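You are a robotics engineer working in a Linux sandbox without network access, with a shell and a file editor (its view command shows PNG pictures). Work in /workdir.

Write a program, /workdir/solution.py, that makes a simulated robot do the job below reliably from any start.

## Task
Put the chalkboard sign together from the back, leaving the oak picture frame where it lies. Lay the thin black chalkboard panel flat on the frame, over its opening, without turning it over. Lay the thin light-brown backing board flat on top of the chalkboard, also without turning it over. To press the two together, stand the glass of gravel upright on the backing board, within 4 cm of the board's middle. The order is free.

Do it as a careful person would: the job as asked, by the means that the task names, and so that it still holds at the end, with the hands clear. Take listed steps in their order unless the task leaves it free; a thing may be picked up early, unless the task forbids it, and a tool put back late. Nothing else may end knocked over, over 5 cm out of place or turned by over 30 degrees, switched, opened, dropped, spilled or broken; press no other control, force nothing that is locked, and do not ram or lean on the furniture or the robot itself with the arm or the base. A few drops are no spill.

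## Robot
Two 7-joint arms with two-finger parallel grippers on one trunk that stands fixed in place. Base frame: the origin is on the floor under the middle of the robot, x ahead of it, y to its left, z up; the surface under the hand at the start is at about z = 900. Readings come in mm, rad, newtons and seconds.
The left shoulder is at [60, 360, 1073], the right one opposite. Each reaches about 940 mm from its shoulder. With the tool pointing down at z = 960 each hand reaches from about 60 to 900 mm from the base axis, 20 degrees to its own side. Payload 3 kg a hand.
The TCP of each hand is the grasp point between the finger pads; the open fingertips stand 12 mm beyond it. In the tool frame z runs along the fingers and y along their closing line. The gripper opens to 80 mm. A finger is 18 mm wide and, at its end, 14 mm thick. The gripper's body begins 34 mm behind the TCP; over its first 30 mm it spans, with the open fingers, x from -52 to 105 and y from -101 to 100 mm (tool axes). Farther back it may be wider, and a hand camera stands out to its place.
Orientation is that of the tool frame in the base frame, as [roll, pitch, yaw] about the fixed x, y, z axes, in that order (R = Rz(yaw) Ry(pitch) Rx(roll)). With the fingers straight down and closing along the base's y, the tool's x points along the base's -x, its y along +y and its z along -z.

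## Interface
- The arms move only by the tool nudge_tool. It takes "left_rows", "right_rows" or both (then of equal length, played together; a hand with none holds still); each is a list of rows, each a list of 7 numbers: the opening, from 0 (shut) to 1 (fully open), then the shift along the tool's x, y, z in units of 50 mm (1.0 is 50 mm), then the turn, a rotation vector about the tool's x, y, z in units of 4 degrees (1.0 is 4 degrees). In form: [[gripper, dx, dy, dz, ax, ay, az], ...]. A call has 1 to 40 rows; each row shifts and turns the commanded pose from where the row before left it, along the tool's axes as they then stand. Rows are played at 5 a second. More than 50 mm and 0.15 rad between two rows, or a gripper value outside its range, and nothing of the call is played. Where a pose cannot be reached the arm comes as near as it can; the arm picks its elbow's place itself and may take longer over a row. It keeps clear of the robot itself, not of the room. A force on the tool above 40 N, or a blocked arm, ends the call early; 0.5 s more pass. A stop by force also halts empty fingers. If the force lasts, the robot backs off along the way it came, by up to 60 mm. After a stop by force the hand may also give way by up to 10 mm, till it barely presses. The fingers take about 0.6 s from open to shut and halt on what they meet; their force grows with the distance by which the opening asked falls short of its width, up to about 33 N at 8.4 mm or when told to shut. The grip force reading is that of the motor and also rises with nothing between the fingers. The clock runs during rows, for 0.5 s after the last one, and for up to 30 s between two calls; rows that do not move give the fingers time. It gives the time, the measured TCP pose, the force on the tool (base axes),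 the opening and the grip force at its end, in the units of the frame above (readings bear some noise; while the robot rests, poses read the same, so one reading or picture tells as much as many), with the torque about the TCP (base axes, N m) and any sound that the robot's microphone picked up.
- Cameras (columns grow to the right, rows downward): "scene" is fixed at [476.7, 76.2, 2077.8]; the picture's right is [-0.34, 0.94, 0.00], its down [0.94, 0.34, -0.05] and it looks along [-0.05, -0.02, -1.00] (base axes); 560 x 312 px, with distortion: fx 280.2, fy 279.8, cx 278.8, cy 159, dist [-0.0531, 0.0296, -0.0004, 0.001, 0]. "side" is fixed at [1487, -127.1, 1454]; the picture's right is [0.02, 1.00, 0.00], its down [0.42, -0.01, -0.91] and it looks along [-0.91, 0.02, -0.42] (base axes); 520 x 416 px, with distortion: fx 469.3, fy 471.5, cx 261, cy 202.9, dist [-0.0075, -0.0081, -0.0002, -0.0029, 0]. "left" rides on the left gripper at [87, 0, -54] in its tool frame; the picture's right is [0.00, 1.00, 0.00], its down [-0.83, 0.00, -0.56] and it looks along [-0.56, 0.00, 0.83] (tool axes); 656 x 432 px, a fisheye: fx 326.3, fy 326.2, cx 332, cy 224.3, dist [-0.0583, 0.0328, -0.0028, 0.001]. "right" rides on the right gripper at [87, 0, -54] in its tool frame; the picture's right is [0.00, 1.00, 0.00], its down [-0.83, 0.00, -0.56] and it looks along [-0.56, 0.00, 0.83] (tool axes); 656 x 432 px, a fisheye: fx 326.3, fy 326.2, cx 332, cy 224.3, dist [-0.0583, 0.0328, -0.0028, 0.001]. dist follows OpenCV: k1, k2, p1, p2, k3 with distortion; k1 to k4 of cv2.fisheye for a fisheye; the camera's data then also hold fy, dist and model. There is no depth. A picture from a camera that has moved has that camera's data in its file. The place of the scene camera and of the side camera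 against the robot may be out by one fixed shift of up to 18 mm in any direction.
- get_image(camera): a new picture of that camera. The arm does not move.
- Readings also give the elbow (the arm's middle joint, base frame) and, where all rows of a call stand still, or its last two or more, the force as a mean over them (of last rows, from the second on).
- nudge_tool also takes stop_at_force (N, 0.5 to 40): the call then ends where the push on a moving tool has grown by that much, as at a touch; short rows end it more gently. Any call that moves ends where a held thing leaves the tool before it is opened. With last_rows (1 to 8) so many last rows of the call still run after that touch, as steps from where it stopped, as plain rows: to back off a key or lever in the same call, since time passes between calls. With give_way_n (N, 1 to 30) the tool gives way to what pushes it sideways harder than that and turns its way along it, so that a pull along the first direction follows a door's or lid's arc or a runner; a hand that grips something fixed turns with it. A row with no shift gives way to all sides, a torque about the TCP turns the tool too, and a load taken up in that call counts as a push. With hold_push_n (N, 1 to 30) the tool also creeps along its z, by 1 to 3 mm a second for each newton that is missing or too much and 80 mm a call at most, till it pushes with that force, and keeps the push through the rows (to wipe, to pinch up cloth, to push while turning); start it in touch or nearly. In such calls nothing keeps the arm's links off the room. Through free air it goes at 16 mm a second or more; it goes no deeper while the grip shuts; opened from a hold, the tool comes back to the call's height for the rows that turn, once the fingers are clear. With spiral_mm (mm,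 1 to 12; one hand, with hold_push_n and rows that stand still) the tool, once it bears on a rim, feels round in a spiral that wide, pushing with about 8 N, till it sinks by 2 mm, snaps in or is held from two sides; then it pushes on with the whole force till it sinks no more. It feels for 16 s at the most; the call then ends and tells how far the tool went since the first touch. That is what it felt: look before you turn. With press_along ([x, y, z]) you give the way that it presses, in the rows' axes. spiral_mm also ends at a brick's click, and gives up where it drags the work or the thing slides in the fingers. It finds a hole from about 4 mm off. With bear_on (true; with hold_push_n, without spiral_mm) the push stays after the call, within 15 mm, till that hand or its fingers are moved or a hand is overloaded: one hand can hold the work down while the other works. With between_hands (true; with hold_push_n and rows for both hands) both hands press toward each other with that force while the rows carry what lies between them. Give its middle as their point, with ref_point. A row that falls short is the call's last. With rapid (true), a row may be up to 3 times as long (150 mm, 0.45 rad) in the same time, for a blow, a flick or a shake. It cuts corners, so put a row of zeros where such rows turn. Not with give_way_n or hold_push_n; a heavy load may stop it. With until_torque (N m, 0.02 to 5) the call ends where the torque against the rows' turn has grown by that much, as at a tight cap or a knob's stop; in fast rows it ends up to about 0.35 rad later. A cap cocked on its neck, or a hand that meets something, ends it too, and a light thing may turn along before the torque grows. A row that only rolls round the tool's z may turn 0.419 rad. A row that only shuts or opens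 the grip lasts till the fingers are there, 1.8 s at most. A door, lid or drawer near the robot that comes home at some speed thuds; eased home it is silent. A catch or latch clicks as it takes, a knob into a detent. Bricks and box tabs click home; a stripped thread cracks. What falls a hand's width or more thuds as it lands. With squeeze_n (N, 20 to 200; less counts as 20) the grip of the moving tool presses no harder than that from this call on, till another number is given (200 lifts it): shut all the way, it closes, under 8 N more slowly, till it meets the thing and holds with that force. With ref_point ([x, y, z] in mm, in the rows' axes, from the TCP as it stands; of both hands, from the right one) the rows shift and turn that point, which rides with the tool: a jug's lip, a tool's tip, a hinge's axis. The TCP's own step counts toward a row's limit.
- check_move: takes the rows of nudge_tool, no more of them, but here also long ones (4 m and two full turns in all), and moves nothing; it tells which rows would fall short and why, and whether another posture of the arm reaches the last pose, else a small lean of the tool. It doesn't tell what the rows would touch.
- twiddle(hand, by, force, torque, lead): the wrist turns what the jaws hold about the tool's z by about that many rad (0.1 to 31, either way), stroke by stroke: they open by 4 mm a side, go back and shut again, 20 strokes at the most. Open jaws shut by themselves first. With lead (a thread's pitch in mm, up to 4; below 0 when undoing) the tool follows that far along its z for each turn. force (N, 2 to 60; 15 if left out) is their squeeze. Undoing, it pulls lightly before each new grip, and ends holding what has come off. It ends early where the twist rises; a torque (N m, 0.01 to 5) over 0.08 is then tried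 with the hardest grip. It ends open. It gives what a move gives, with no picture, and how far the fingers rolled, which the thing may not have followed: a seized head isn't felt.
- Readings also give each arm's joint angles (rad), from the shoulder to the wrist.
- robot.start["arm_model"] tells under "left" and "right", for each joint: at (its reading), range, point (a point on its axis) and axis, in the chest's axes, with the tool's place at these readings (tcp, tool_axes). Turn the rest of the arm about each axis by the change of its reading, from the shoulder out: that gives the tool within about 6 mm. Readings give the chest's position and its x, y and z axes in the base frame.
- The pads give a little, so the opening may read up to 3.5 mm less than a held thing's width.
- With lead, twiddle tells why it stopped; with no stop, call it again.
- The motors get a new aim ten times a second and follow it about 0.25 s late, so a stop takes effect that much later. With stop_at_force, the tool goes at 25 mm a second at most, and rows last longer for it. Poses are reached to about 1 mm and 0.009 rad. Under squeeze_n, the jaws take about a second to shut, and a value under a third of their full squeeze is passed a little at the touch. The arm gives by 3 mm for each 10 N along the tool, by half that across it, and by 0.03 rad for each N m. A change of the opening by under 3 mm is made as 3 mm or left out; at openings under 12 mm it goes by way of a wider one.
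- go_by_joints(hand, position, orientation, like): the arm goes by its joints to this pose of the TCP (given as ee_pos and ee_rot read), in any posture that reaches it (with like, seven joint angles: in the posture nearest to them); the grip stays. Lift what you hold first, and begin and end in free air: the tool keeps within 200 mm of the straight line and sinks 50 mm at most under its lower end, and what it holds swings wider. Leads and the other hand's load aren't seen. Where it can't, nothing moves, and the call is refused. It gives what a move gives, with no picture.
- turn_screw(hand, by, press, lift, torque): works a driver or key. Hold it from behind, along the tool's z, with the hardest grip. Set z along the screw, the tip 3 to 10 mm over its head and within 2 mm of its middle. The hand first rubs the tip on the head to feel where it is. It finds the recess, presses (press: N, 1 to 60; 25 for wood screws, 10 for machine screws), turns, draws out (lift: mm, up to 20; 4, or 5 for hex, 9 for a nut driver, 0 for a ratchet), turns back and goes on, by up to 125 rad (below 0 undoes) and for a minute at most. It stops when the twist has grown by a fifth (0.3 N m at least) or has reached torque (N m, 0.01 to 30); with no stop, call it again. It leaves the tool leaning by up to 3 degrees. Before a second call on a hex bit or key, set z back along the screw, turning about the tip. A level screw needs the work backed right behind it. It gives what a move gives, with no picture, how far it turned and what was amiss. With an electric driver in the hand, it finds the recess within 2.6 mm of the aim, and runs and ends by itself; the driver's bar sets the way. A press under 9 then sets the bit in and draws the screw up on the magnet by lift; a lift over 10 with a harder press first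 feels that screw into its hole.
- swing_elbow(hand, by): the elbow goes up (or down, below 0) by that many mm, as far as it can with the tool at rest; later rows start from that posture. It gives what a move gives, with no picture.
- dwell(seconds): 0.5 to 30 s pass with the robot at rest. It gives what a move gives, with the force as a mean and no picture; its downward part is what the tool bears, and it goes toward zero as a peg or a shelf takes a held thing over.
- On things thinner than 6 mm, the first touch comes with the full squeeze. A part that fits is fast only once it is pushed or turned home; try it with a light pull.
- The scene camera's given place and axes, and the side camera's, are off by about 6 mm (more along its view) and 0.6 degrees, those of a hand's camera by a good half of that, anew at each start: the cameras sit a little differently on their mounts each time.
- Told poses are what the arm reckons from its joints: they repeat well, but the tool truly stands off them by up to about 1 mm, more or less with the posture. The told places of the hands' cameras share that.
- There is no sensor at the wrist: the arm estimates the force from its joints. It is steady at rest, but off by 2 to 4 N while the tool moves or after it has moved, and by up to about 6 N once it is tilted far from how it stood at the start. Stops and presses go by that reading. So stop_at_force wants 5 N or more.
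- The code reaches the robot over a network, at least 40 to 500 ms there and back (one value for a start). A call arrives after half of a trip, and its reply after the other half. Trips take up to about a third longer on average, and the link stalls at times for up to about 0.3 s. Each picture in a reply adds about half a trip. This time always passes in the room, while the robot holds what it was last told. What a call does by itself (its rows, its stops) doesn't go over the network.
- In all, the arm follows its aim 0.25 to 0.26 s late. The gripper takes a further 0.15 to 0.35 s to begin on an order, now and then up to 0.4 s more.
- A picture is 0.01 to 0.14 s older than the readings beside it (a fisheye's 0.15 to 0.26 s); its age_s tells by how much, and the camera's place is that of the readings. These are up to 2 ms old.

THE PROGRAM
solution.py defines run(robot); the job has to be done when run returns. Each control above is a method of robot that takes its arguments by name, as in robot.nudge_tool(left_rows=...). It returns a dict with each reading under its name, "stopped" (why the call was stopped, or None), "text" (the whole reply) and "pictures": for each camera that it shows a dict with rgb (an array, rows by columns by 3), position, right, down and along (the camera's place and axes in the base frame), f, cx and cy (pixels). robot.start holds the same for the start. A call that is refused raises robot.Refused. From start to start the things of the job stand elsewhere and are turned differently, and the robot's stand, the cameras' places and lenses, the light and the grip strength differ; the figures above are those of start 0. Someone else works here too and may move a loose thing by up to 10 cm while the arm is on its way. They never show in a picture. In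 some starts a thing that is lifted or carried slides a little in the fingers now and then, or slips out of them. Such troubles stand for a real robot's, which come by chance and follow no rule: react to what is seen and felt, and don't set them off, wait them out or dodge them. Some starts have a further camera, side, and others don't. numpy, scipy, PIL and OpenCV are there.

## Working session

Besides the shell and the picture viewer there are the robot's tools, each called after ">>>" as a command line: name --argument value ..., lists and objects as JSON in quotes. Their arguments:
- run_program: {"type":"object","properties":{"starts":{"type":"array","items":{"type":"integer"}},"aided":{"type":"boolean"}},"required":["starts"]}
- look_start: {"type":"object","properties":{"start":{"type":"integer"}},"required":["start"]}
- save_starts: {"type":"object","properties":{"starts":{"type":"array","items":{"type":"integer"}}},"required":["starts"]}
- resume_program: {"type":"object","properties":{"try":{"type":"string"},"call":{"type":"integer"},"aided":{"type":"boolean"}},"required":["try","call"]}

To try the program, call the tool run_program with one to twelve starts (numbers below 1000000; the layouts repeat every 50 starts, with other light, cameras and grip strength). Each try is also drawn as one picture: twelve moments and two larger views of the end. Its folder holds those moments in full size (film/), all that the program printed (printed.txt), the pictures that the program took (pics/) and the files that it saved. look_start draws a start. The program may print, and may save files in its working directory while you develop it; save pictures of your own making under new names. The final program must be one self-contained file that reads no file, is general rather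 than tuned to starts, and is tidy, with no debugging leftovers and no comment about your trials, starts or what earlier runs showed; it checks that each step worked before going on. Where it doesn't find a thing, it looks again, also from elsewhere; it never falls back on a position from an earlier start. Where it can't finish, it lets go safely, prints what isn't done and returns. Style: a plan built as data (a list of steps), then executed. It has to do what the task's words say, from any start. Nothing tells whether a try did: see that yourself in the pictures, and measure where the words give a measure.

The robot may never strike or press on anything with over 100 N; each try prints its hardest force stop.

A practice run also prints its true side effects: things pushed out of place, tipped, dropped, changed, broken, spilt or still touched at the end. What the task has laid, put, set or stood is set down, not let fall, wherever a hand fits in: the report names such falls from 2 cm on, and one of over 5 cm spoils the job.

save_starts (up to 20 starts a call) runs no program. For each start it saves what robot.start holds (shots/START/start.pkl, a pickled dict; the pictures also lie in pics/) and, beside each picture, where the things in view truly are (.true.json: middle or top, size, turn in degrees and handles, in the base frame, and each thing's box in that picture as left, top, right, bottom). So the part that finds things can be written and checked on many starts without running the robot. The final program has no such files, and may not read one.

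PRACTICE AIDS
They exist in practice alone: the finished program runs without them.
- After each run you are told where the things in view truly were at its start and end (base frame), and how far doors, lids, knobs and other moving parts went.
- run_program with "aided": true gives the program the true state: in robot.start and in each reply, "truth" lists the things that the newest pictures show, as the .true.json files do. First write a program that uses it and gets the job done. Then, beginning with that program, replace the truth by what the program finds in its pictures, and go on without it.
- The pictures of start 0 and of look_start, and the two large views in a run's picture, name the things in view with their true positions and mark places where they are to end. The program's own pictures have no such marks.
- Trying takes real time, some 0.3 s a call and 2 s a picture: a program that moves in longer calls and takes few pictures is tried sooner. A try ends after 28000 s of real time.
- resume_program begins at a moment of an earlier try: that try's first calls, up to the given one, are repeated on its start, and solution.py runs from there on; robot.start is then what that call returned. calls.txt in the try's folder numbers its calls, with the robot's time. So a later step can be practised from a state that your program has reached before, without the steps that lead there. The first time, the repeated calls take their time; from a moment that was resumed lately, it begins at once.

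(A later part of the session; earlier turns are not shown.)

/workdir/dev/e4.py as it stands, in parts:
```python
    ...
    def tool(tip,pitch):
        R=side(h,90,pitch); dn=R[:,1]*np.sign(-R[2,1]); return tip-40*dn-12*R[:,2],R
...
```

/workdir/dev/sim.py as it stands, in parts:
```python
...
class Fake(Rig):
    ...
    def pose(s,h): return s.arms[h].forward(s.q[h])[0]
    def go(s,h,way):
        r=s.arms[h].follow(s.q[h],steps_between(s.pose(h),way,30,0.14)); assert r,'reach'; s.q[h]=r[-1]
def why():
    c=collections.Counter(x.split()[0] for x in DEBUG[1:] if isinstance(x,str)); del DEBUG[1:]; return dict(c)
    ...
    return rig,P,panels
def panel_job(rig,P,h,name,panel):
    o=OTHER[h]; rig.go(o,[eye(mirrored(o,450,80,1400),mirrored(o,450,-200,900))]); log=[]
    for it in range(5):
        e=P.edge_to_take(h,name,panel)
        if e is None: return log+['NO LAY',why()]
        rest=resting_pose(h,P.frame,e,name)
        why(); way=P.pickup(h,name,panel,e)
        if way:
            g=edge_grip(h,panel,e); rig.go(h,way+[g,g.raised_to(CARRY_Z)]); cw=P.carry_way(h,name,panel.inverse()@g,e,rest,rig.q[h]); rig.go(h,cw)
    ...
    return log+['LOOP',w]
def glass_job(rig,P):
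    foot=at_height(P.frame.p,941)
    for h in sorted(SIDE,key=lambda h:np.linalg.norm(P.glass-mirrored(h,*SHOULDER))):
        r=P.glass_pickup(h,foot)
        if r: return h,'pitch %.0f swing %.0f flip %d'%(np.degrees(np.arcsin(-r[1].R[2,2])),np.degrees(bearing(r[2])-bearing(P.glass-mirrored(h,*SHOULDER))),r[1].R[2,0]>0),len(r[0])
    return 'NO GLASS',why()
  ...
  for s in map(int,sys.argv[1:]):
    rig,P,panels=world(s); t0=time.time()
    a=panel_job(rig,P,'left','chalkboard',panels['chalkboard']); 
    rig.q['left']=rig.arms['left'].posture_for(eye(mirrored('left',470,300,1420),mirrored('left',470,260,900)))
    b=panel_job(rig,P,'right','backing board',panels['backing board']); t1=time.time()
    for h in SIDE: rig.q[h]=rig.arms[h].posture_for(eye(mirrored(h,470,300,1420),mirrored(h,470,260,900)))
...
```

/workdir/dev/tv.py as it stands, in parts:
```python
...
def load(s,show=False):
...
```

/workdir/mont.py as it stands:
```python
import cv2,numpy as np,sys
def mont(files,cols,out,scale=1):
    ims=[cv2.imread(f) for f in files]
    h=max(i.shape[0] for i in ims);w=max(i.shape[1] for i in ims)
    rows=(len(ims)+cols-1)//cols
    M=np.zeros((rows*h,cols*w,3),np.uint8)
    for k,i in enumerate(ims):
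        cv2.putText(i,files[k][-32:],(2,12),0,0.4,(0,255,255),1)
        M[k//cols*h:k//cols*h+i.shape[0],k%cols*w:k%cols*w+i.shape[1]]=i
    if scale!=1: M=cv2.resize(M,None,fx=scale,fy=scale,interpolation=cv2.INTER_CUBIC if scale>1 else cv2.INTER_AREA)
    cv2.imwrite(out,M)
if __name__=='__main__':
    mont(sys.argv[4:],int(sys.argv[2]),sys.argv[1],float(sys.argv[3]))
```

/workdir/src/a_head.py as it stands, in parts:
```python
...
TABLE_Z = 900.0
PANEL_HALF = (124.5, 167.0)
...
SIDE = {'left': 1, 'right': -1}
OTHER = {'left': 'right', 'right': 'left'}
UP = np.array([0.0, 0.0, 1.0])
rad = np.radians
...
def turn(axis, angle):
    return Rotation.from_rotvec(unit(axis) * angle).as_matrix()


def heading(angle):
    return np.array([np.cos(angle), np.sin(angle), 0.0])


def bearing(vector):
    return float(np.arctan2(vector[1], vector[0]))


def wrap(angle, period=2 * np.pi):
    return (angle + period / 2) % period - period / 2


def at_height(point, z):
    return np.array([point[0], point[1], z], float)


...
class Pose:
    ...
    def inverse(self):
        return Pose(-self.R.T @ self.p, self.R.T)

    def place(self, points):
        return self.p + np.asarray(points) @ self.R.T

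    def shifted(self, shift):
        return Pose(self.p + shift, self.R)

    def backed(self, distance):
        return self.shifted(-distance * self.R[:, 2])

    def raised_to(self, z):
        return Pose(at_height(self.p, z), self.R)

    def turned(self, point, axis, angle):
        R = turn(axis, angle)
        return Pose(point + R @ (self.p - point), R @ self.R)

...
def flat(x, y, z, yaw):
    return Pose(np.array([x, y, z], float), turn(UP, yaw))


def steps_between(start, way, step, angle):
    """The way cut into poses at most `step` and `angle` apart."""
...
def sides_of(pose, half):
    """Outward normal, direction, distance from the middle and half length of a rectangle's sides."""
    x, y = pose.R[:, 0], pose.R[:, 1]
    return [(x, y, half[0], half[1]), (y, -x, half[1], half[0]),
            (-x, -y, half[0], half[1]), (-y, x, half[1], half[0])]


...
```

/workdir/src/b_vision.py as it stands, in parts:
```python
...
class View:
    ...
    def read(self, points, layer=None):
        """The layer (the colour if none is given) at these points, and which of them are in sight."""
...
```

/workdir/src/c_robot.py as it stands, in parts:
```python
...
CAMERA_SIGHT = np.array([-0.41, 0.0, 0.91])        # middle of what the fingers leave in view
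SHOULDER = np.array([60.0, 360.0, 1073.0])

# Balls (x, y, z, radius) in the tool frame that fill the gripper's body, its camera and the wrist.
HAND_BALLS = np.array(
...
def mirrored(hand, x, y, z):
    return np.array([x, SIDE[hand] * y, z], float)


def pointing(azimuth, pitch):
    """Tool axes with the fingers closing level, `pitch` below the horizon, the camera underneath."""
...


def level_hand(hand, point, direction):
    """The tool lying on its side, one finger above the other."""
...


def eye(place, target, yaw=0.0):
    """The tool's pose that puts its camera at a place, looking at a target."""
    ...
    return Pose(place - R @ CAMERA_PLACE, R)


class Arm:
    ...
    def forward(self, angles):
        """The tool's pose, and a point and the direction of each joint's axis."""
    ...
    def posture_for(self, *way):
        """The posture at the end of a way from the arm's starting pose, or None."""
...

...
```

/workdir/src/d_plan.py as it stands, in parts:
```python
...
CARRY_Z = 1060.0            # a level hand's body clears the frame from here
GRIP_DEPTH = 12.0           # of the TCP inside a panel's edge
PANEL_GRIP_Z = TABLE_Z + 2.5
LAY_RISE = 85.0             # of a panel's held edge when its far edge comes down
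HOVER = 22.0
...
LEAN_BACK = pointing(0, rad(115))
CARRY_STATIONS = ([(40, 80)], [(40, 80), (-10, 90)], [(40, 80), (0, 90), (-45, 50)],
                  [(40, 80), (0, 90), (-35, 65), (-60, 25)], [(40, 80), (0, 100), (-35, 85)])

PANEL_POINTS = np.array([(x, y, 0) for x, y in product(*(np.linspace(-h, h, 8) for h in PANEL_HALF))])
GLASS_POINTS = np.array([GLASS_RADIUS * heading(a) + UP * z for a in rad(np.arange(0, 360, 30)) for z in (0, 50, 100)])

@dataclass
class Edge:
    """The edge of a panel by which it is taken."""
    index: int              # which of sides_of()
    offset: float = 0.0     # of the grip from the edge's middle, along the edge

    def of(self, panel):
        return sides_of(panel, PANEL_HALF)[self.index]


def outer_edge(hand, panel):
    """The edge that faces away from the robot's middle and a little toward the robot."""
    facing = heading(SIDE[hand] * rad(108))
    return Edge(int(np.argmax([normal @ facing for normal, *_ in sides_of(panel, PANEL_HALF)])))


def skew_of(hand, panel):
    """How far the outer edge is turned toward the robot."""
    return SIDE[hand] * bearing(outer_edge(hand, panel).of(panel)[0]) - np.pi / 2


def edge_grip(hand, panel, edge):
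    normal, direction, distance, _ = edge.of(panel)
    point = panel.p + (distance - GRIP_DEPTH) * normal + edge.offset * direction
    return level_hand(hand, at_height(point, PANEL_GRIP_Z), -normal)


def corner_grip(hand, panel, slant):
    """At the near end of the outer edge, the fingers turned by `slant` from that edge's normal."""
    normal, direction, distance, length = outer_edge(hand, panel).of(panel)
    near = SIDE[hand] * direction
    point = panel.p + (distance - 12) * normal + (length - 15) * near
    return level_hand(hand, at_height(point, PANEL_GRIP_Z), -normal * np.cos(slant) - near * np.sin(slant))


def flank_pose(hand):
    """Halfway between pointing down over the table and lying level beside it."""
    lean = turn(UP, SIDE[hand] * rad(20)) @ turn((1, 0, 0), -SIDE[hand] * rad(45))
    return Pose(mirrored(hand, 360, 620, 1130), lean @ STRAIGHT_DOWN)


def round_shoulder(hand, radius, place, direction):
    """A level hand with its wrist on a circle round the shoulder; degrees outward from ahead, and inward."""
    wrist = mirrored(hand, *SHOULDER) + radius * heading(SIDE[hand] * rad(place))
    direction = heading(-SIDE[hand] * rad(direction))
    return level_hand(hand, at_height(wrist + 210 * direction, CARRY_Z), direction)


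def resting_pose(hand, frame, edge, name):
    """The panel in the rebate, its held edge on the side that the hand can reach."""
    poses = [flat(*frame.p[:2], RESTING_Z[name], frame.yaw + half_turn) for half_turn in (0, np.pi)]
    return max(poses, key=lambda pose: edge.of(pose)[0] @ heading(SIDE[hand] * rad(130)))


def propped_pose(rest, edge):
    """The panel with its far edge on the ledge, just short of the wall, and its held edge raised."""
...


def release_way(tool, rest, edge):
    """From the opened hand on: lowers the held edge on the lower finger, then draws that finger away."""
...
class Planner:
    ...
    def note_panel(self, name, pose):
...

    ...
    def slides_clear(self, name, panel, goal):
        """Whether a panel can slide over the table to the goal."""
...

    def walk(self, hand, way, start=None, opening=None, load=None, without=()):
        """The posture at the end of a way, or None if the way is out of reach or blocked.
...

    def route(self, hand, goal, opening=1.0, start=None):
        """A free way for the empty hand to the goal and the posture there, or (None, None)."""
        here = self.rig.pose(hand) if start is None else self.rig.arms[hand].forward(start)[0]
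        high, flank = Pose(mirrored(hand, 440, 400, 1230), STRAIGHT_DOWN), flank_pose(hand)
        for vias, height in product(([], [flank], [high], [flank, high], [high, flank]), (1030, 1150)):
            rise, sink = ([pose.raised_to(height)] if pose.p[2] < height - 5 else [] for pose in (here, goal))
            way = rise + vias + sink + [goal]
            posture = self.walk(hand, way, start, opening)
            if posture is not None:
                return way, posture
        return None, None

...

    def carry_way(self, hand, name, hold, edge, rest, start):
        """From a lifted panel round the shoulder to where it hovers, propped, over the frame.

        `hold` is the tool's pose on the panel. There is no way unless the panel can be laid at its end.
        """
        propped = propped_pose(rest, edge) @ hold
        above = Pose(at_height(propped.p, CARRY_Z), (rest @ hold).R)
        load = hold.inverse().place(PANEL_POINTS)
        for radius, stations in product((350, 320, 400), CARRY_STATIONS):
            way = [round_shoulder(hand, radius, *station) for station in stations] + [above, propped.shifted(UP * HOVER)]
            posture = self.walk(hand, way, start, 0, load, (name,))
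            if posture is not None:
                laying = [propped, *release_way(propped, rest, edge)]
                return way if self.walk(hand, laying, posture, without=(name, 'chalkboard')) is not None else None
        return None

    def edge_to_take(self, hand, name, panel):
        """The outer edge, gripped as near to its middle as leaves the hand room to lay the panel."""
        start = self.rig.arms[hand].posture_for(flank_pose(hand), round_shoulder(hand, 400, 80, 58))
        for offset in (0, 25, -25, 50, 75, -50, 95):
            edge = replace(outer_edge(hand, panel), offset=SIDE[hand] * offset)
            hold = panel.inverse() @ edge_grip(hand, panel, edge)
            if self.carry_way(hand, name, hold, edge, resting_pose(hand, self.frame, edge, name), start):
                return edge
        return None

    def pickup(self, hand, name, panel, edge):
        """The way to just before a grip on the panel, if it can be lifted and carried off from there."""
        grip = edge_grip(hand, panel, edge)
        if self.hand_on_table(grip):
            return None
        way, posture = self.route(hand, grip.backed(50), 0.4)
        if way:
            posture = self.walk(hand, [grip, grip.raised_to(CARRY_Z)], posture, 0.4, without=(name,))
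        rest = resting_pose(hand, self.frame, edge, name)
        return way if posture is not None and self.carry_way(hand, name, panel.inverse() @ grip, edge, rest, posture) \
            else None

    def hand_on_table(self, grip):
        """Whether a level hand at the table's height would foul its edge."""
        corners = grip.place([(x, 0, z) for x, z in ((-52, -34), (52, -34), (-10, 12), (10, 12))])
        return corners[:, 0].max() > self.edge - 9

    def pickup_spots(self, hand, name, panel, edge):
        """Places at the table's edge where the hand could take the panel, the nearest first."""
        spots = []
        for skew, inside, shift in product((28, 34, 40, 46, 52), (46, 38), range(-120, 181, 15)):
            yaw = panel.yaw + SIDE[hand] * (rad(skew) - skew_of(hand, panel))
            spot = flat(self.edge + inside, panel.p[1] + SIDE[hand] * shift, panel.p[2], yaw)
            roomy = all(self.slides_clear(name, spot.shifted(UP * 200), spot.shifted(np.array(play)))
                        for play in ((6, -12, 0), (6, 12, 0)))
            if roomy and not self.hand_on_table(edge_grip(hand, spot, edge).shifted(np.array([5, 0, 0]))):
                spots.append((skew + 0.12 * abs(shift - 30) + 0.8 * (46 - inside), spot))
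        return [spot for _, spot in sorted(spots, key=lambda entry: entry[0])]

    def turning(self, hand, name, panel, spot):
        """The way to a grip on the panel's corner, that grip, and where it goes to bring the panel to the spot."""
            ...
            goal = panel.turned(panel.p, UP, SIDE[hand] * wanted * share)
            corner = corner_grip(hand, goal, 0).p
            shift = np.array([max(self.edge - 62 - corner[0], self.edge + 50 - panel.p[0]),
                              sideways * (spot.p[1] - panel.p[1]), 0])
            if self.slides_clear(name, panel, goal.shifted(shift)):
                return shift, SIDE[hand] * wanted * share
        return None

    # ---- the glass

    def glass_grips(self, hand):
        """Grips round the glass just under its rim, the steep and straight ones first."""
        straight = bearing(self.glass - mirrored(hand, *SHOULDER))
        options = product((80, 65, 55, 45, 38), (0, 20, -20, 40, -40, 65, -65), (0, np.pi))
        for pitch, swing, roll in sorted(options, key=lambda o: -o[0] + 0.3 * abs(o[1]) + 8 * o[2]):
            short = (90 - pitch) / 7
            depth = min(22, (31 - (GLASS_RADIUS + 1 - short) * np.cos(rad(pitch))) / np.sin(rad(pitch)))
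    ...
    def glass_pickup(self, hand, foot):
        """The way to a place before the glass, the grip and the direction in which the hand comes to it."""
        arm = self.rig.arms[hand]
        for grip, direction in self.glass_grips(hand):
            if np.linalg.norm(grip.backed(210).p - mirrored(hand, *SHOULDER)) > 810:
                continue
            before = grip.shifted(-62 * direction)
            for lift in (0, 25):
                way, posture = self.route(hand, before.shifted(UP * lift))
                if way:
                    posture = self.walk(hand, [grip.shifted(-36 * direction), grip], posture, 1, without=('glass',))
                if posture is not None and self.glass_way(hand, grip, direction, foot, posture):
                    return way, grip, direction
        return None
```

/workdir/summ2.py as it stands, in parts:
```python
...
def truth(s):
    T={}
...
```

View /workdir/start0/pics/000_scene.png

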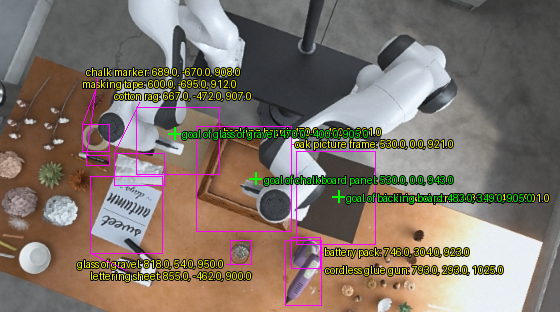

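View /workdir/start0/pics/000_side.png

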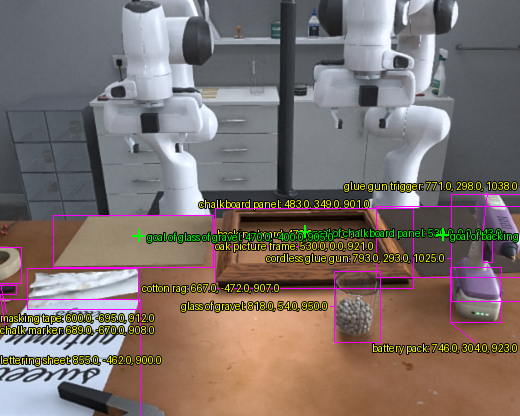

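```bash
cd /workdir; ls shots; python3 - <<'E'
import pickle
from summ2 import truth
for s in range(30):
    T=truth(s)
    f=lambda n:'(%4d,%4d,%4d)'%(T[n]['centre'][0],T[n]['centre'][1],T[n]['yaw']) if n in T else '?'
    rag=T['cotton rag']['centre']; xe=round((rag[0]-307)/10)*10; y0=round((rag[1]+472)/10)*10
    st=pickle.load(open(f'shots/{s}/start.pkl','rb'))
    print('%2d xe %d y0 %3d'%(s,xe,y0),'C',f('chalkboard panel'),'F',f('oak picture frame'),'B',f('backing board'),'G',f('glass of gravel'),'side' in st['pictures'])
print(st['arm_model']['left']['range'])
E
nproc; free -g
```

```text
0
1
10
11
12
13
14
15
16
17
18
19
2
20
21
22
23
24
25
26
27
28
29
3
4
5
6
7
8
9
 0 xe 360 y0   0 C ( 483, 349, -88) F ( 530,   0,   0) B ( 470,-400,-180) G ( 818,  54, 143) True
 1 xe 310 y0   0 C ( 441, 397,  -7) F ( 452, -21,  -3) B ( 420,-400,-180) G ( 907, -74,-109) True
 2 xe 360 y0  50 C ( 470, 460,   0) F ( 530,  50,   0) B ( 470,-350, 180) G ( 880, 205,-108) True
 3 xe 360 y0   0 C ( 470, 410,   0) F ( 530,   0,   0) B ( 470,-400, 180) G ( 861,  16, -26) True
 4 xe 260 y0   0 C ( 370, 410,   0) F ( 410,   2,   0) B ( 370,-400,-180) G ( 721,  81, 149) True
 5 xe 260 y0   0 C ( 370, 410,   0) F ( 390,  26,-176) B ( 370,-400, 180) G ( 785,-124, 139) True
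 6 xe 260 y0   0 C ( 391, 434,  86) F ( 430,   0,   0) B ( 370,-400,-180) G ( 622,-273,-157) True
 7 xe 410 y0   0 C ( 520, 410,   0) F ( 562, -17,   0) B ( 520,-400,-180) G ( 920,-217,  26) True
 8 xe 310 y0   0 C ( 434, 365,  93) F ( 444,  -8,  -3) B ( 420,-400,-180) G ( 736, 134,-104) True
 9 xe 360 y0   0 C ( 470, 410,   0) F ( 530,   0,   0) B ( 470,-400, 180) G ( 865, -12, 128) True
10 xe 310 y0   0 C ( 420, 447,-180) F ( 480,   0,   0) B ( 420,-400,-180) G ( 857,  17,  87) True
11 xe 310 y0   0 C ( 472, 400,   1) F ( 480,   0,   0) B ( 420,-400,-180) G ( 903, -19,  82) True
12 xe 310 y0   0 C ( 420, 410,   0) F ( 480,   0,   0) B ( 420,-400,-180) G ( 727,-105,-167) True
13 xe 310 y0   0 C ( 420, 410,   0) F ( 466,   0,   2) B ( 420,-400,-180) G ( 929, -68, -89) True
14 xe 260 y0 -50 C ( 410, 362,   2) F ( 430, -50,   0) B ( 370,-450, 180) G ( 859, -31, -60) True
15 xe 310 y0  50 C ( 408, 535,   2) F ( 578,  55,  86) B ( 420,-350, 180) G ( 889, 110,-171) True
16 xe 360 y0   0 C ( 505, 422,-179) F ( 534, -22, -73) B ( 470,-400,-180) G ( 877,   7, -96) True
17 xe 360 y0 -50 C ( 486, 423,   2) F ( 530, -50,   0) B ( 470,-450,-180) G ( 872,-177, 118) True
18 xe 260 y0   0 C ( 376, 431,   6) F ( 430,   0,   0) B ( 370,-400,-180) G ( 743,  56,  71) True
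19 xe 360 y0 -50 C ( 470, 360,   0) F ( 530, -50,   0) B ( 470,-450,-180) G ( 822,-300, -95) True
20 xe 310 y0   0 C ( 459, 370, 172) F ( 626,   5,  90) B ( 420,-400,-180) G ( 924,-164,  23) True
21 xe 260 y0  50 C ( 353, 486, 179) F ( 425,  75,  88) B ( 370,-350, 180) G ( 908,  22,  -5) True
22 xe 310 y0   0 C ( 420, 410,   0) F ( 480,   0,   0) B ( 420,-400,-180) G ( 762, 106, 117) True
23 xe 260 y0 -50 C ( 389, 396,-178) F ( 416, -63, -83) B ( 355,-466,   2) G ( 591,-330,  48) True
24 xe 260 y0 -50 C ( 370, 360,   0) F ( 430, -50,   0) B ( 376,-462,   1) G ( 847, -91, 128) True
25 xe 410 y0   0 C ( 534, 416,-170) F ( 580,   0,   0) B ( 520,-400, 180) G ( 832,   9,  32) True
26 xe 260 y0  50 C ( 400, 446,  -7) F ( 582,  28, -85) B ( 370,-350, 180) G ( 902, -33,  52) True
27 xe 260 y0  50 C ( 370, 460,   0) F ( 430,  50,   0) B ( 370,-350,-180) G ( 888,  60,-108) True
28 xe 310 y0   0 C ( 420, 410,   0) F ( 480,   0,   0) B ( 420,-400, 180) G ( 789,-276,-100) True
29 xe 310 y0   0 C ( 420, 410,   0) F ( 631, -13,-177) B ( 420,-400, 180) G ( 899,-178, -19) True
[[-2.86234, 2.86234], [-1.72788, 1.72788], [-2.86234, 2.86234], [0.10472, 3.03687], [-2.86234, 2.86234], [-0.57596, 3.12414], [-3.64774, 2.07694]]
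2
               total        used        free      shared  buff/cache   available
Mem:               3           0           3           0           0           3
Swap:              0           0           0
```

```bash
cd /workdir; cp -r src src_old; python3 - <<'E'
import re
s=open('src/d_plan.py').read()
a=s.index('@dataclass\nclass Edge:'); b=s.index('def flank_pose')
s=s[:a]+'''@dataclass
class Edge:
    """A place on a panel's edge at which a level hand takes it."""
    index: int              # which of sides_of()
    offset: float = 0.0     # from the edge's middle, anticlockwise round the panel
    slant: float = 0.0      # of the hand from the edge's normal, anticlockwise

    def of(self, panel):
        return sides_of(panel, PANEL_HALF)[self.index]

    def grip(self, hand, panel):
        normal, direction, distance, _ = self.of(panel)
        point = panel.p + (distance - GRIP_DEPTH) * normal + self.offset * direction
        return level_hand(hand, point + UP * 0.5, -turn(UP, self.slant) @ normal)


def sides_facing(hand, pose, degrees):
    """A rectangle's sides, first those that face a bearing counted toward the hand's side."""
    return np.argsort([-normal @ heading(SIDE[hand] * rad(degrees)) for normal, *_ in sides_of(pose, PANEL_HALF)])


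def pinches(hand, panel):
    """Places on the two edges that face the hand's shoulder, and on their corners."""
    for index in sides_facing(hand, panel, 135)[:2]:
        end = Edge(index).of(panel)[3] - 15
        for offset, slant in product((0, 30, 60, 90), (0, 15, -15)):
            yield from (Edge(index, sign * offset, rad(slant)) for sign in ((1, -1) if offset else (1,)))
        for sign, slant in product((1, -1), (0, 15, 30, 45)):
            yield Edge(index, sign * end, sign * rad(slant))


def wrist_room(hand, tool):
    """How much farther from the shoulder the wrist is than the folded arm needs."""
    return np.linalg.norm((tool.backed(WRIST).p - mirrored(hand, *SHOULDER))[:2]) - 240


'''+s[b:]
s=s.replace("wrist + 210 * direction","wrist + WRIST * direction").replace("grip.backed(210)","grip.backed(WRIST)")
s=s.replace("heading(SIDE[hand] * rad(130)))","heading(SIDE[hand] * rad(110)))")
s=s.replace("PANEL_GRIP_Z = TABLE_Z + 2.5\n","")
s=s.replace("PANEL_POINTS =","""LAYING_GRIPS = ((0, 0), (20, 0), (-20, 0), (25, 10), (-25, -10), (40, 15), (-40, -15), (60, 15), (80, 15), (100, 15))

PANEL_POINTS =""").replace("(-35, 85)])\n\nLAYING","(-35, 85)])\nLAYING")
a=s.index('    def edge_to_take'); b=s.index('    # ---- the glass')
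s=s[:a]+'''    def edge_to_take(self, hand, name, panel):
        """The edge that will lie on the hand's side of the frame, gripped as squarely as leaves room to lay it."""
        start = self.rig.arms[hand].posture_for(flank_pose(hand), round_shoulder(hand, 400, 80, 58))
        for side, (offset, slant) in product(sides_facing(hand, self.frame, 100)[:2], LAYING_GRIPS):
            index = next(index for index in sides_facing(hand, panel, 135) if index % 2 == side % 2)
            edge = Edge(index, SIDE[hand] * offset, SIDE[hand] * rad(slant))
            if self.carry_way(hand, name, panel.inverse() @ edge.grip(hand, panel), edge, start):
                return edge
        return None

    def table_gap(self, grip):
        """How much more room than it needs a level hand has before the table's edge."""
        corners = grip.place([(x, 0, z) for x, z in ((-52, -34), (52, -34), (-10, 12), (10, 12))])
        return self.edge - 9 - corners[:, 0].max()

    def pickup(self, hand, name, panel, edge):
        """The way to just before a grip on the panel, if it can be lifted and carried off from there."""
        grip = edge.grip(hand, panel)
        if self.table_gap(grip) < 0 or wrist_room(hand, grip) < 0:
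            return None
        way, posture = self.route(hand, grip.backed(STAND_OFF), PINCH_OPENING, without=(name,))
        if way:
            posture = self.walk(hand, [grip, grip.raised_to(CARRY_Z)], posture, PINCH_OPENING, without=(name,))
        return way if posture is not None and self.carry_way(hand, name, panel.inverse() @ grip, edge, posture) \\
            else None

    def pickup_spots(self, hand, name, panel, edge):
        """Places at the table's edge where the hand could take the panel, the handiest first."""
        spots = []
        for facing, inside, y in product(range(118, 175, 6), (46, 38), range(240, 620, 15)):
            spin = wrap(SIDE[hand] * rad(facing) - bearing(edge.of(panel)[0]))
            spot = flat(self.edge + inside, SIDE[hand] * y, panel.p[2], panel.yaw + spin)
            grip = edge.grip(hand, spot)
            if self.table_gap(grip) > 5 and wrist_room(hand, grip) > 15:
                cost = abs(np.degrees(spin)) + 0.12 * abs(y - abs(panel.p[1]) - 20) + 0.8 * (46 - inside)
                spots.append((cost + 0.2 * max(0, 70 - wrist_room(hand, grip)), spot))
        tried = 0
        for _, spot in sorted(spots, key=lambda entry: entry[0]):
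            plays = (np.array([6, play, 0]) for play in (-12, 12))
            if tried < 30 and all(self.slides_clear(name, spot.shifted(UP * 200), spot.shifted(play)) for play in plays):
                tried += 1
                if self.pickup(hand, name, spot, edge):
                    yield spot

    def turning(self, hand, name, panel, spots):
        """The way to a pinch, that pinch, and the panel's poses as it is turned to a spot or well toward it."""
        holds = [panel.inverse() @ edge.grip(hand, panel) for edge in pinches(hand, panel)]
        for share, spot, sideways in product((1, 0.7, 0.5, 0.3), spots, (1, 0.5)):
            spin = share * wrap(spot.yaw - panel.yaw)
            if share == 1 and sideways < 1 or share < 1 and abs(spin) < rad(6):
                continue
            goal = flat(spot.p[0], panel.p[1] + sideways * (spot.p[1] - panel.p[1]), panel.p[2], panel.yaw + spin)
            slide = steps_between(panel, [goal], 15, 0.08)

            def room(hold):
                grips = [pose @ hold for pose in (panel, *slide)]
                gap, wrist = min(map(self.table_gap, grips)), min(wrist_room(hand, grip) for grip in grips)
                return min(gap, 12) + min(wrist, 120) / 20 if min(gap, wrist) >= 0 else -1

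            if not self.slides_clear(name, panel, goal):
                continue
            for hold in [hold for hold in sorted(holds, key=room, reverse=True)[:6] if room(hold) >= 0]:
                way, posture = self.route(hand, (panel @ hold).backed(STAND_OFF), PINCH_OPENING)
                work = [pose @ hold for pose in (panel, *slide)] + [(goal @ hold).backed(STAND_OFF)]
                if way and self.walk(hand, work, posture, PINCH_OPENING, without=(name,)) is not None:
                    return way, hold, slide
        return None

    def dragging(self, name, panel, spot):
        """Where to drag the panel so that it juts well over the table's edge, on its way to the spot."""
        spin = np.clip(wrap(spot.yaw - panel.yaw), -rad(10), rad(10))
        for inward, sideways, share in product((1, 0), (1, 0.5, 0), (1, 0)):
            shift = np.array([inward * (self.edge + 48 - panel.p[0]), sideways * (spot.p[1] - panel.p[1]), 0])
            goal = panel.turned(panel.p, UP, share * spin).shifted(shift)
            if (np.linalg.norm(shift) > 8 or share) and self.slides_clear(name, panel, goal):
                return goal
        return None

'''+s[b:]
s=s.replace('''    def carry_way(self, hand, name, hold, edge, rest, start):''','''    def carry_way(self, hand, name, hold, edge, start):''')
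s=s.replace('''        propped = propped_pose(rest, edge) @ hold
        above''','''        rest = resting_pose(hand, self.frame, edge, name)
        propped = propped_pose(rest, edge) @ hold
        above''')
s=s.replace("def route(self, hand, goal, opening=1.0, start=None):","def route(self, hand, goal, opening=1.0, without=()):")
s=s.replace("here = self.rig.pose(hand) if start is None else self.rig.arms[hand].forward(start)[0]","here = self.rig.pose(hand)")
s=s.replace("posture = self.walk(hand, way, start, opening)\n","posture = self.walk(hand, way, None, opening, without=without)\n")
s=s.replace("LAY_RISE =","STAND_OFF = 50.0            # from where a level hand comes to its grip\nPINCH_OPENING = 0.4\nLAY_RISE =")
open('src/d_plan.py','w').write(s)
s=open('src/c_robot.py').read()
s=s.replace("SHOULDER = np.array([60.0, 360.0, 1073.0])\n","SHOULDER = np.array([60.0, 360.0, 1073.0])\nWRIST = 210.0                                      # behind the TCP\n")
open('src/c_robot.py','w').write(s)

s=open('dev/sim.py').read()
a=s.index('def panel_job'); b=s.index('def glass_job')
s=s[:a]+'''from itertools import islice
def panel_job(rig,P,h,name,panel,rng):
    o=OTHER[h]; rig.go(o,[eye(mirrored(o,450,80,1400),mirrored(o,450,-200,900))]); log=[]
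    for it in range(7):
        why(); e=P.edge_to_take(h,name,panel)
        if e is None: return log+['NO LAY',why()]
        rest=resting_pose(h,P.frame,e,name)
        why(); way=P.pickup(h,name,panel,e)
        if way:
            g=e.grip(h,panel); rig.go(h,way+[g,g.raised_to(CARRY_Z)]); cw=P.carry_way(h,name,panel.inverse()@g,e,rig.q[h]); rig.go(h,cw)
            log.append(f'pick s{e.offset*SIDE[h]}/{np.degrees(e.slant)*SIDE[h]:.0f} v{len(cw)-2}'); P.note_panel(name,rest)
            pr=cw[-1].shifted(-UP*HOVER); rig.go(h,[pr,*release_way(pr,rest,e)]); rig.go(o,[eye(mirrored(o,470,300,1420),mirrored(o,470,260,900))])
            for dy,z in ((60,1390),(60,1330),(120,1330)):
                way,_=P.route(h,eye(np.array([min(rest.p[0],500),rest.p[1]+SIDE[h]*dy,z]),rest.p))
                if way: break
            if not way: return log+['NO LOOK',why()]
            rig.go(h,way); way,_=P.route(h,Pose(at_height(rest.p,975),pointing(0,np.pi/2)))
            if not way: return log+['NO SEAT',why()]
            rig.go(h,way); way,_=P.route(h,eye(mirrored(h,470,300,1420),mirrored(h,470,260,900))); rig.go(h,way); return log
        w=why(); spots=list(islice(P.pickup_spots(h,name,panel,e),5))
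        if not spots: return log+['NO SPOT',why()]
        why(); t=P.turning(h,name,panel,spots)
        if t:
            way,hold,slide=t
            rig.go(h,way+[p@hold for p in [panel]+slide]+[(slide[-1]@hold).backed(50)]); log.append(f'turn {np.degrees(wrap(slide[-1].yaw-panel.yaw)):.0f} {slide[-1].p[:2]}'); panel=slide[-1]
        else:
            w=why(); d=P.dragging(name,panel,spots[0])
            if d is None: return log+['NO DRAG',why()]
            way,_=P.route(h,Pose(at_height(panel.p+(35,0,0),975),LEAN_BACK))
            if not way: return log+['NO DRAG ROUTE',why()]
            sh=d.p-panel.p; tw=wrap(d.yaw-panel.yaw)
            rig.go(h,way+[way[-1].raised_to(915),way[-1].raised_to(915).shifted(sh).turned(way[-1].p+sh,UP,2*tw)])
            panel=panel.turned(panel.p,UP,tw*rng.uniform(.3,1.1)).shifted(sh*rng.uniform(.87,.96)); log.append(f'drag {sh[:2]} {np.degrees(tw):.0f}')
            way,_=P.route(h,eye(np.array([max(panel.p[0],420),panel.p[1]-SIDE[h]*50,1380]),panel.p))
            if not way: return log+['NO PANEL LOOK',why()]
            rig.go(h,way)
        P.note_panel(name,panel)
    return log+['LOOP',w]
'''+s[b:]
s=s.replace("panels['chalkboard']); ","panels['chalkboard'],rng); ").replace("panels['backing board']);","panels['backing board'],rng);").replace("t0=time.time()","t0=time.time(); rng=np.random.default_rng(s)")
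open('dev/sim.py','w').write(s)
E
(python3 dev/sim.py 0 6 8 15 16 17 20 > /tmp/s1.txt 2>&1 &  python3 dev/sim.py 21 23 26 29 1 4 7 25 > /tmp/s2.txt 2>&1; wait); cat /tmp/s1.txt /tmp/s2.txt; head -20 runs/010_start3/calls.txt; ls runs/010_start3
```

```text
0 turn -22 [406. 540.] pick s0/0 v1 || drag [-62. -35.] -10 turn -26 [ 406. -450.] pick s0/0 v1 || left pitch 80 swing 0 flip 0 2 2 0
6 drag [ 0. 46.] -10 drag [-83.  65.] -10 turn -9 [306. 555.] pick s0/0 v1 || drag [-62. -35.] -10 turn -23 [ 306. -450.] pick s0/0 v1 || right pitch 80 swing 0 flip 0 2 9 0
8 turn -17 [356. 570.] pick s0/0 v1 || drag [-62. -35.] -10 turn -28 [ 356. -450.] pick s0/0 v1 || left pitch 80 swing 20 flip 0 2 2 0
15 drag [-50.  25.] -10 turn -19 [356. 585.] pick s25/10 v1 || drag [ -62. -100.] 10 turn 10 [ 348. -450.] turn 23 [ 348. -450.] pick s0/0 v1 || left pitch 65 swing 0 flip 0 2 6 0
16 drag [-97. 103.] -10 turn -19 [406. 525.] pick s0/0 v1 || drag [ -62. -110.] 0 turn 18 [ 406. -505.] turn 8 [ 406. -510.] pick s0/0 v1 || left pitch 55 swing 0 flip 0 2 3 0
17 drag [-78.  27.] 10 turn 22 [406. 465.] pick s0/0 v1 || drag [-62. -30.] -10 turn -27 [ 406. -495.] pick s0/0 v1 || right pitch 80 swing -0 flip 0 2 2 0
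20 NO DRAG ROUTE {'gun': 10} || drag [-62. -95.] 10 turn 21 [ 356. -510.] pick s0/0 v1 || right pitch 65 swing 0 flip 0 2 4 0
21 NO SPOT {'clutter': 18, 'reach': 167, 'left': 101, 'gun': 111} || NO SPOT {'clutter': 106, 'right': 49} || left pitch 55 swing 0 flip 0 2 6 0
23 NO SPOT {'clutter': 126, 'left': 46} || drag [-47. -89.] 10 turn 9 [ 306. -555.] pick s0/0 v1 || right pitch 80 swing 0 flip 0 2 3 0
26 drag [-92. 124.] -10 turn -12 [306. 585.] pick s25/10 v2 || NO SPOT {'clutter': 106, 'right': 49} || right pitch 55 swing 0 flip 0 2 7 0
29 drag [-62.  25.] 10 turn 25 [356. 450.] pick s60/15 v2 || drag [-62. -20.] -10 turn -27 [ 356. -435.] pick s0/0 v1 || right pitch 65 swing 0 flip 0 2 7 0
1 drag [-83.  23.] 10 turn 34 [356. 435.] pick s0/0 v1 || drag [-62. -50.] -10 turn -30 [ 356. -465.] pick s0/0 v1 || right pitch 55 swing 0 flip 0 2 2 0
4 drag [-62.  25.] 10 turn 23 [306. 450.] pick s0/0 v1 || drag [-62. -35.] -10 turn -23 [ 306. -450.] pick s0/0 v1 || left pitch 80 swing 0 flip 0 2 2 0
7 drag [-62.  25.] 10 turn 26 [456. 450.] pick s0/0 v1 || drag [-62. -50.] -10 turn -25 [ 456. -465.] pick s0/0 v1 || right pitch 65 swing 0 flip 0 2 2 0
25 drag [-76.  19.] 10 turn 20 [456. 450.] pick s0/0 v1 || drag [-62. -35.] -10 turn -29 [ 456. -450.] pick s0/0 v1 || left pitch 65 swing 0 flip 0 2 2 0
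1 2.5 s nudge_tool
2 4.5 s nudge_tool
3 4.9 s get_image
4 7.5 s nudge_tool
5 10.2 s nudge_tool
6 15.3 s nudge_tool
7 16.3 s nudge_tool
8 16.7 s get_image
9 17.9 s nudge_tool
10 20.6 s nudge_tool
11 25.7 s nudge_tool
12 26.9 s nudge_tool
13 27.2 s get_image
14 28.6 s nudge_tool
15 31.3 s nudge_tool
16 38.4 s nudge_tool
17 39.4 s nudge_tool
18 39.8 s get_image
19 41.0 s nudge_tool
20 43.7 s nudge_tool
calls.txt
film
film.png
pics
printed.txt
solution.py
```

```bash
cd /workdir; ls runs/009_start23 runs/009_start23/pics runs/009_start23/film; cat dev/tg.py | head -30; python3 -c "
import pickle
st=pickle.load(open('shots/23/start.pkl','rb'));print(st['arm_model']['left'])"
```

```text
runs/009_start23:
calls.txt
data.pkl
film
film.png
pics
printed.txt
solution.py

runs/009_start23/film:
00_0s.png
01_6s.png
02_6s.png
03_11s.png
04_17s.png
05_17s.png
06_24s.png
07_24s.png
08_29s.png
09_34s.png
10_34s.png
11_35s.png

runs/009_start23/pics:
000_left.json
000_left.png
000_right.json
000_right.png
000_scene.json
000_scene.png
000_side.json
000_side.png
002_left.json
002_left.png
003_right.json
003_right.png
006_left.json
006_left.png
007_right.json
007_right.png
010_left.json
010_left.png
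011_right.json
011_right.png
013_left.json
013_left.png
014_right.json
014_right.png
018_left.json
018_left.png
020_left.json
020_left.png
024_right.json
024_right.png
026_right.json
026_right.png
030_right.json
030_right.png
033_right.json
033_right.png
import sys; sys.path.insert(0,'dev'); from tv import *
cells=[]
for s in S:
    V,T=load(s); g=np.array(T['glass of gravel']['centre']); h='L' if 'Lp' in V else 'R'; out=''
    for n in ('L2','R2',h+'p','L1','Rf'):
        t0=time.time(); r=find_glass(V[n],900); out+=' | %s %s %.2f %.2f'%(n,None if r is None else (r-g)[:2],*DEBUG[-1])
    print(s,out,'%.1f'%(time.time()-t0))
    gun=find_glue_gun([V[n] for n in ('L1','L2','R2','Lg','Rg')])
    G=ground((200,1000),(-900,900),905,4); im=np.zeros(G.shape,'u1')
    P=lambda n,hf:Block(flat(*T[n]['centre'][:2],T[n]['foot_top_z'][1],rad(T[n]['yaw'])),hf)
    known=[P('oak picture frame',FRAME_HALF),P('chalkboard panel',PANEL_HALF),P('backing board',PANEL_HALF)]
    xe=T['cordless glue gun']['centre'][0]-433; cl=[]
    for n,sg in (('L1',1),('R1',-1)):
        a,ok=V[n].read(G,V[n].picture['rgb']); m=(G[...,1]*sg>=0); im[m]=a[m][:,::-1]
        c=find_clutter(V[n],xe,known); cl.append(c[c[:,1]*sg>150])
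    for p in np.vstack(cl): cv2.circle(im,(int((p[1]+900)/4),int((p[0]-200)/4)),0,(0,255,0))
    for p in gun: cv2.circle(im,(int((p[1]+900)/4),int((p[0]-200)/4)),0,(255,255,0) if p[2]<1000 else (0,0,255))
    cv2.polylines(im,[((P('cordless glue gun',0).top.place([[109,40,0],[109,-40,0],[-109,-40,0],[-109,40,0]])[:,1::-1]+[900,-200])/4).astype('i4')],True,(255,255,255))
    print('   gun',len(gun),gun.min(0),gun.max(0),'edge',xe,[find_table_edge(V[n],known[0].top) for n in('L1','R1','Lg','Rg')])
    cells.append(im)
cv2.imwrite('v/a.png',cv2.resize(np.hstack([np.vstack(cells[:4]),np.vstack(cells[4:])]),None,fx=1.6,fy=1.6,interpolation=cv2.INTER_NEAREST))
{'at': [0.60493, 0.01815, 0.11397, 1.9148, -0.00192, 1.21178, 0.7196], 'range': [[-2.86234, 2.86234], [-1.72788, 1.72788], [-2.86234, 2.86234], [0.10472, 3.03687], [-2.86234, 2.86234], [-0.57596, 3.12414], [-3.64774, 2.07694]], 'point': [[60.0, 360.0, 0.0], [60.0, 360.0, 0.0], [64.7, 356.7, 315.9], [126.8, 302.4, 314.5], [419.0, 46.6, 255.6], [419.0, 46.6, 255.6], [484.9, -11.2, 148.3]], 'axis': [[0.0, 0.0, -1.0], [0.5687, 0.8226, 0.0], [-0.015, 0.0104, -0.9998], [0.6585, 0.7526, -0.0021], [-0.7033, 0.6163, 0.3542], [0.659, 0.7521, -0.0002], [0.0024, -0.0019, 1.0]], 'slides': [False, False, False, False, False, False, False], 'tcp': [484.7, -11.0, 48.3], 'tool_axes': [[-1.0, 0.0, 0.0024], [0.0, 1.0, 0.0019], [-0.0024, 0.0019, -1.0]]}
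```

```bash
cd /workdir; python3 mont.py v/a.png 2 1.2 runs/009_start23/pics/002_left.png runs/009_start23/pics/006_left.png runs/009_start23/pics/010_left.png runs/009_start23/pics/000_side.png; cat dev/tv.py | head -30
```

```text
import pickle,sys,time,glob
DEBUG=[0]; exec(open('src/a_head.py').read()+open('src/b_vision.py').read())
np.set_printoptions(precision=1,suppress=True,linewidth=200)
I=flat(0,0,0,0)
def err(p,t):
    if p is None: return '      None    '
    p=p.pose; return '%4.1f %4.1f %4.1f'%(p.p[0]-t['centre'][0],p.p[1]-t['centre'][1],np.degrees(wrap(p.yaw-rad(t['yaw']),np.pi)))
def sup(): return ''.join(str(min(9,int(x*10))) for x in DEBUG[-1][0])+' %4.1f'%DEBUG[-1][1][3]
N={'L':('chalkboard','chalkboard panel'),'R':('backing board','backing board')}
def load(s,show=False):
    D,T=pickle.load(open(f'runs/009_start{s}/data.pkl','rb')); V={}
    for h in 'LR':
        cast=View(D[h+'1'],I,0).colour_cast(); name,tn=N[h]
        S=[find_panel(View(D[h+n],I,cast),name,902) for n in '1ab']
        m=mount_error(S); d=DEBUG[-1]
        for n in D:
            if n[0]==h: V[n]=View(D[n],m,cast)
        if show: print('%2d'%s,h,'rms %.2f'%d[0],d[1][:3],np.degrees(d[1][3:6]).round(1),d[1][9].round(1),' | '.join(err(find_panel(V[h+n],name,902),T[tn]) for n in '1ab'),'| raw',err(S[0],T[tn]))
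    return V,T
S=(0,6,8,16,20,23,26,29)
if __name__=='__main__':
  for s in S:
    V,T=load(s,'cal' in sys.argv)
    if 'frame' in sys.argv: print('%2d'%s,' | '.join(n+' '+err(find_frame(V[n]),T['oak picture frame'])+' '+sup() for n in ('L1','Lg','Lf','Rf','Rg')))
```

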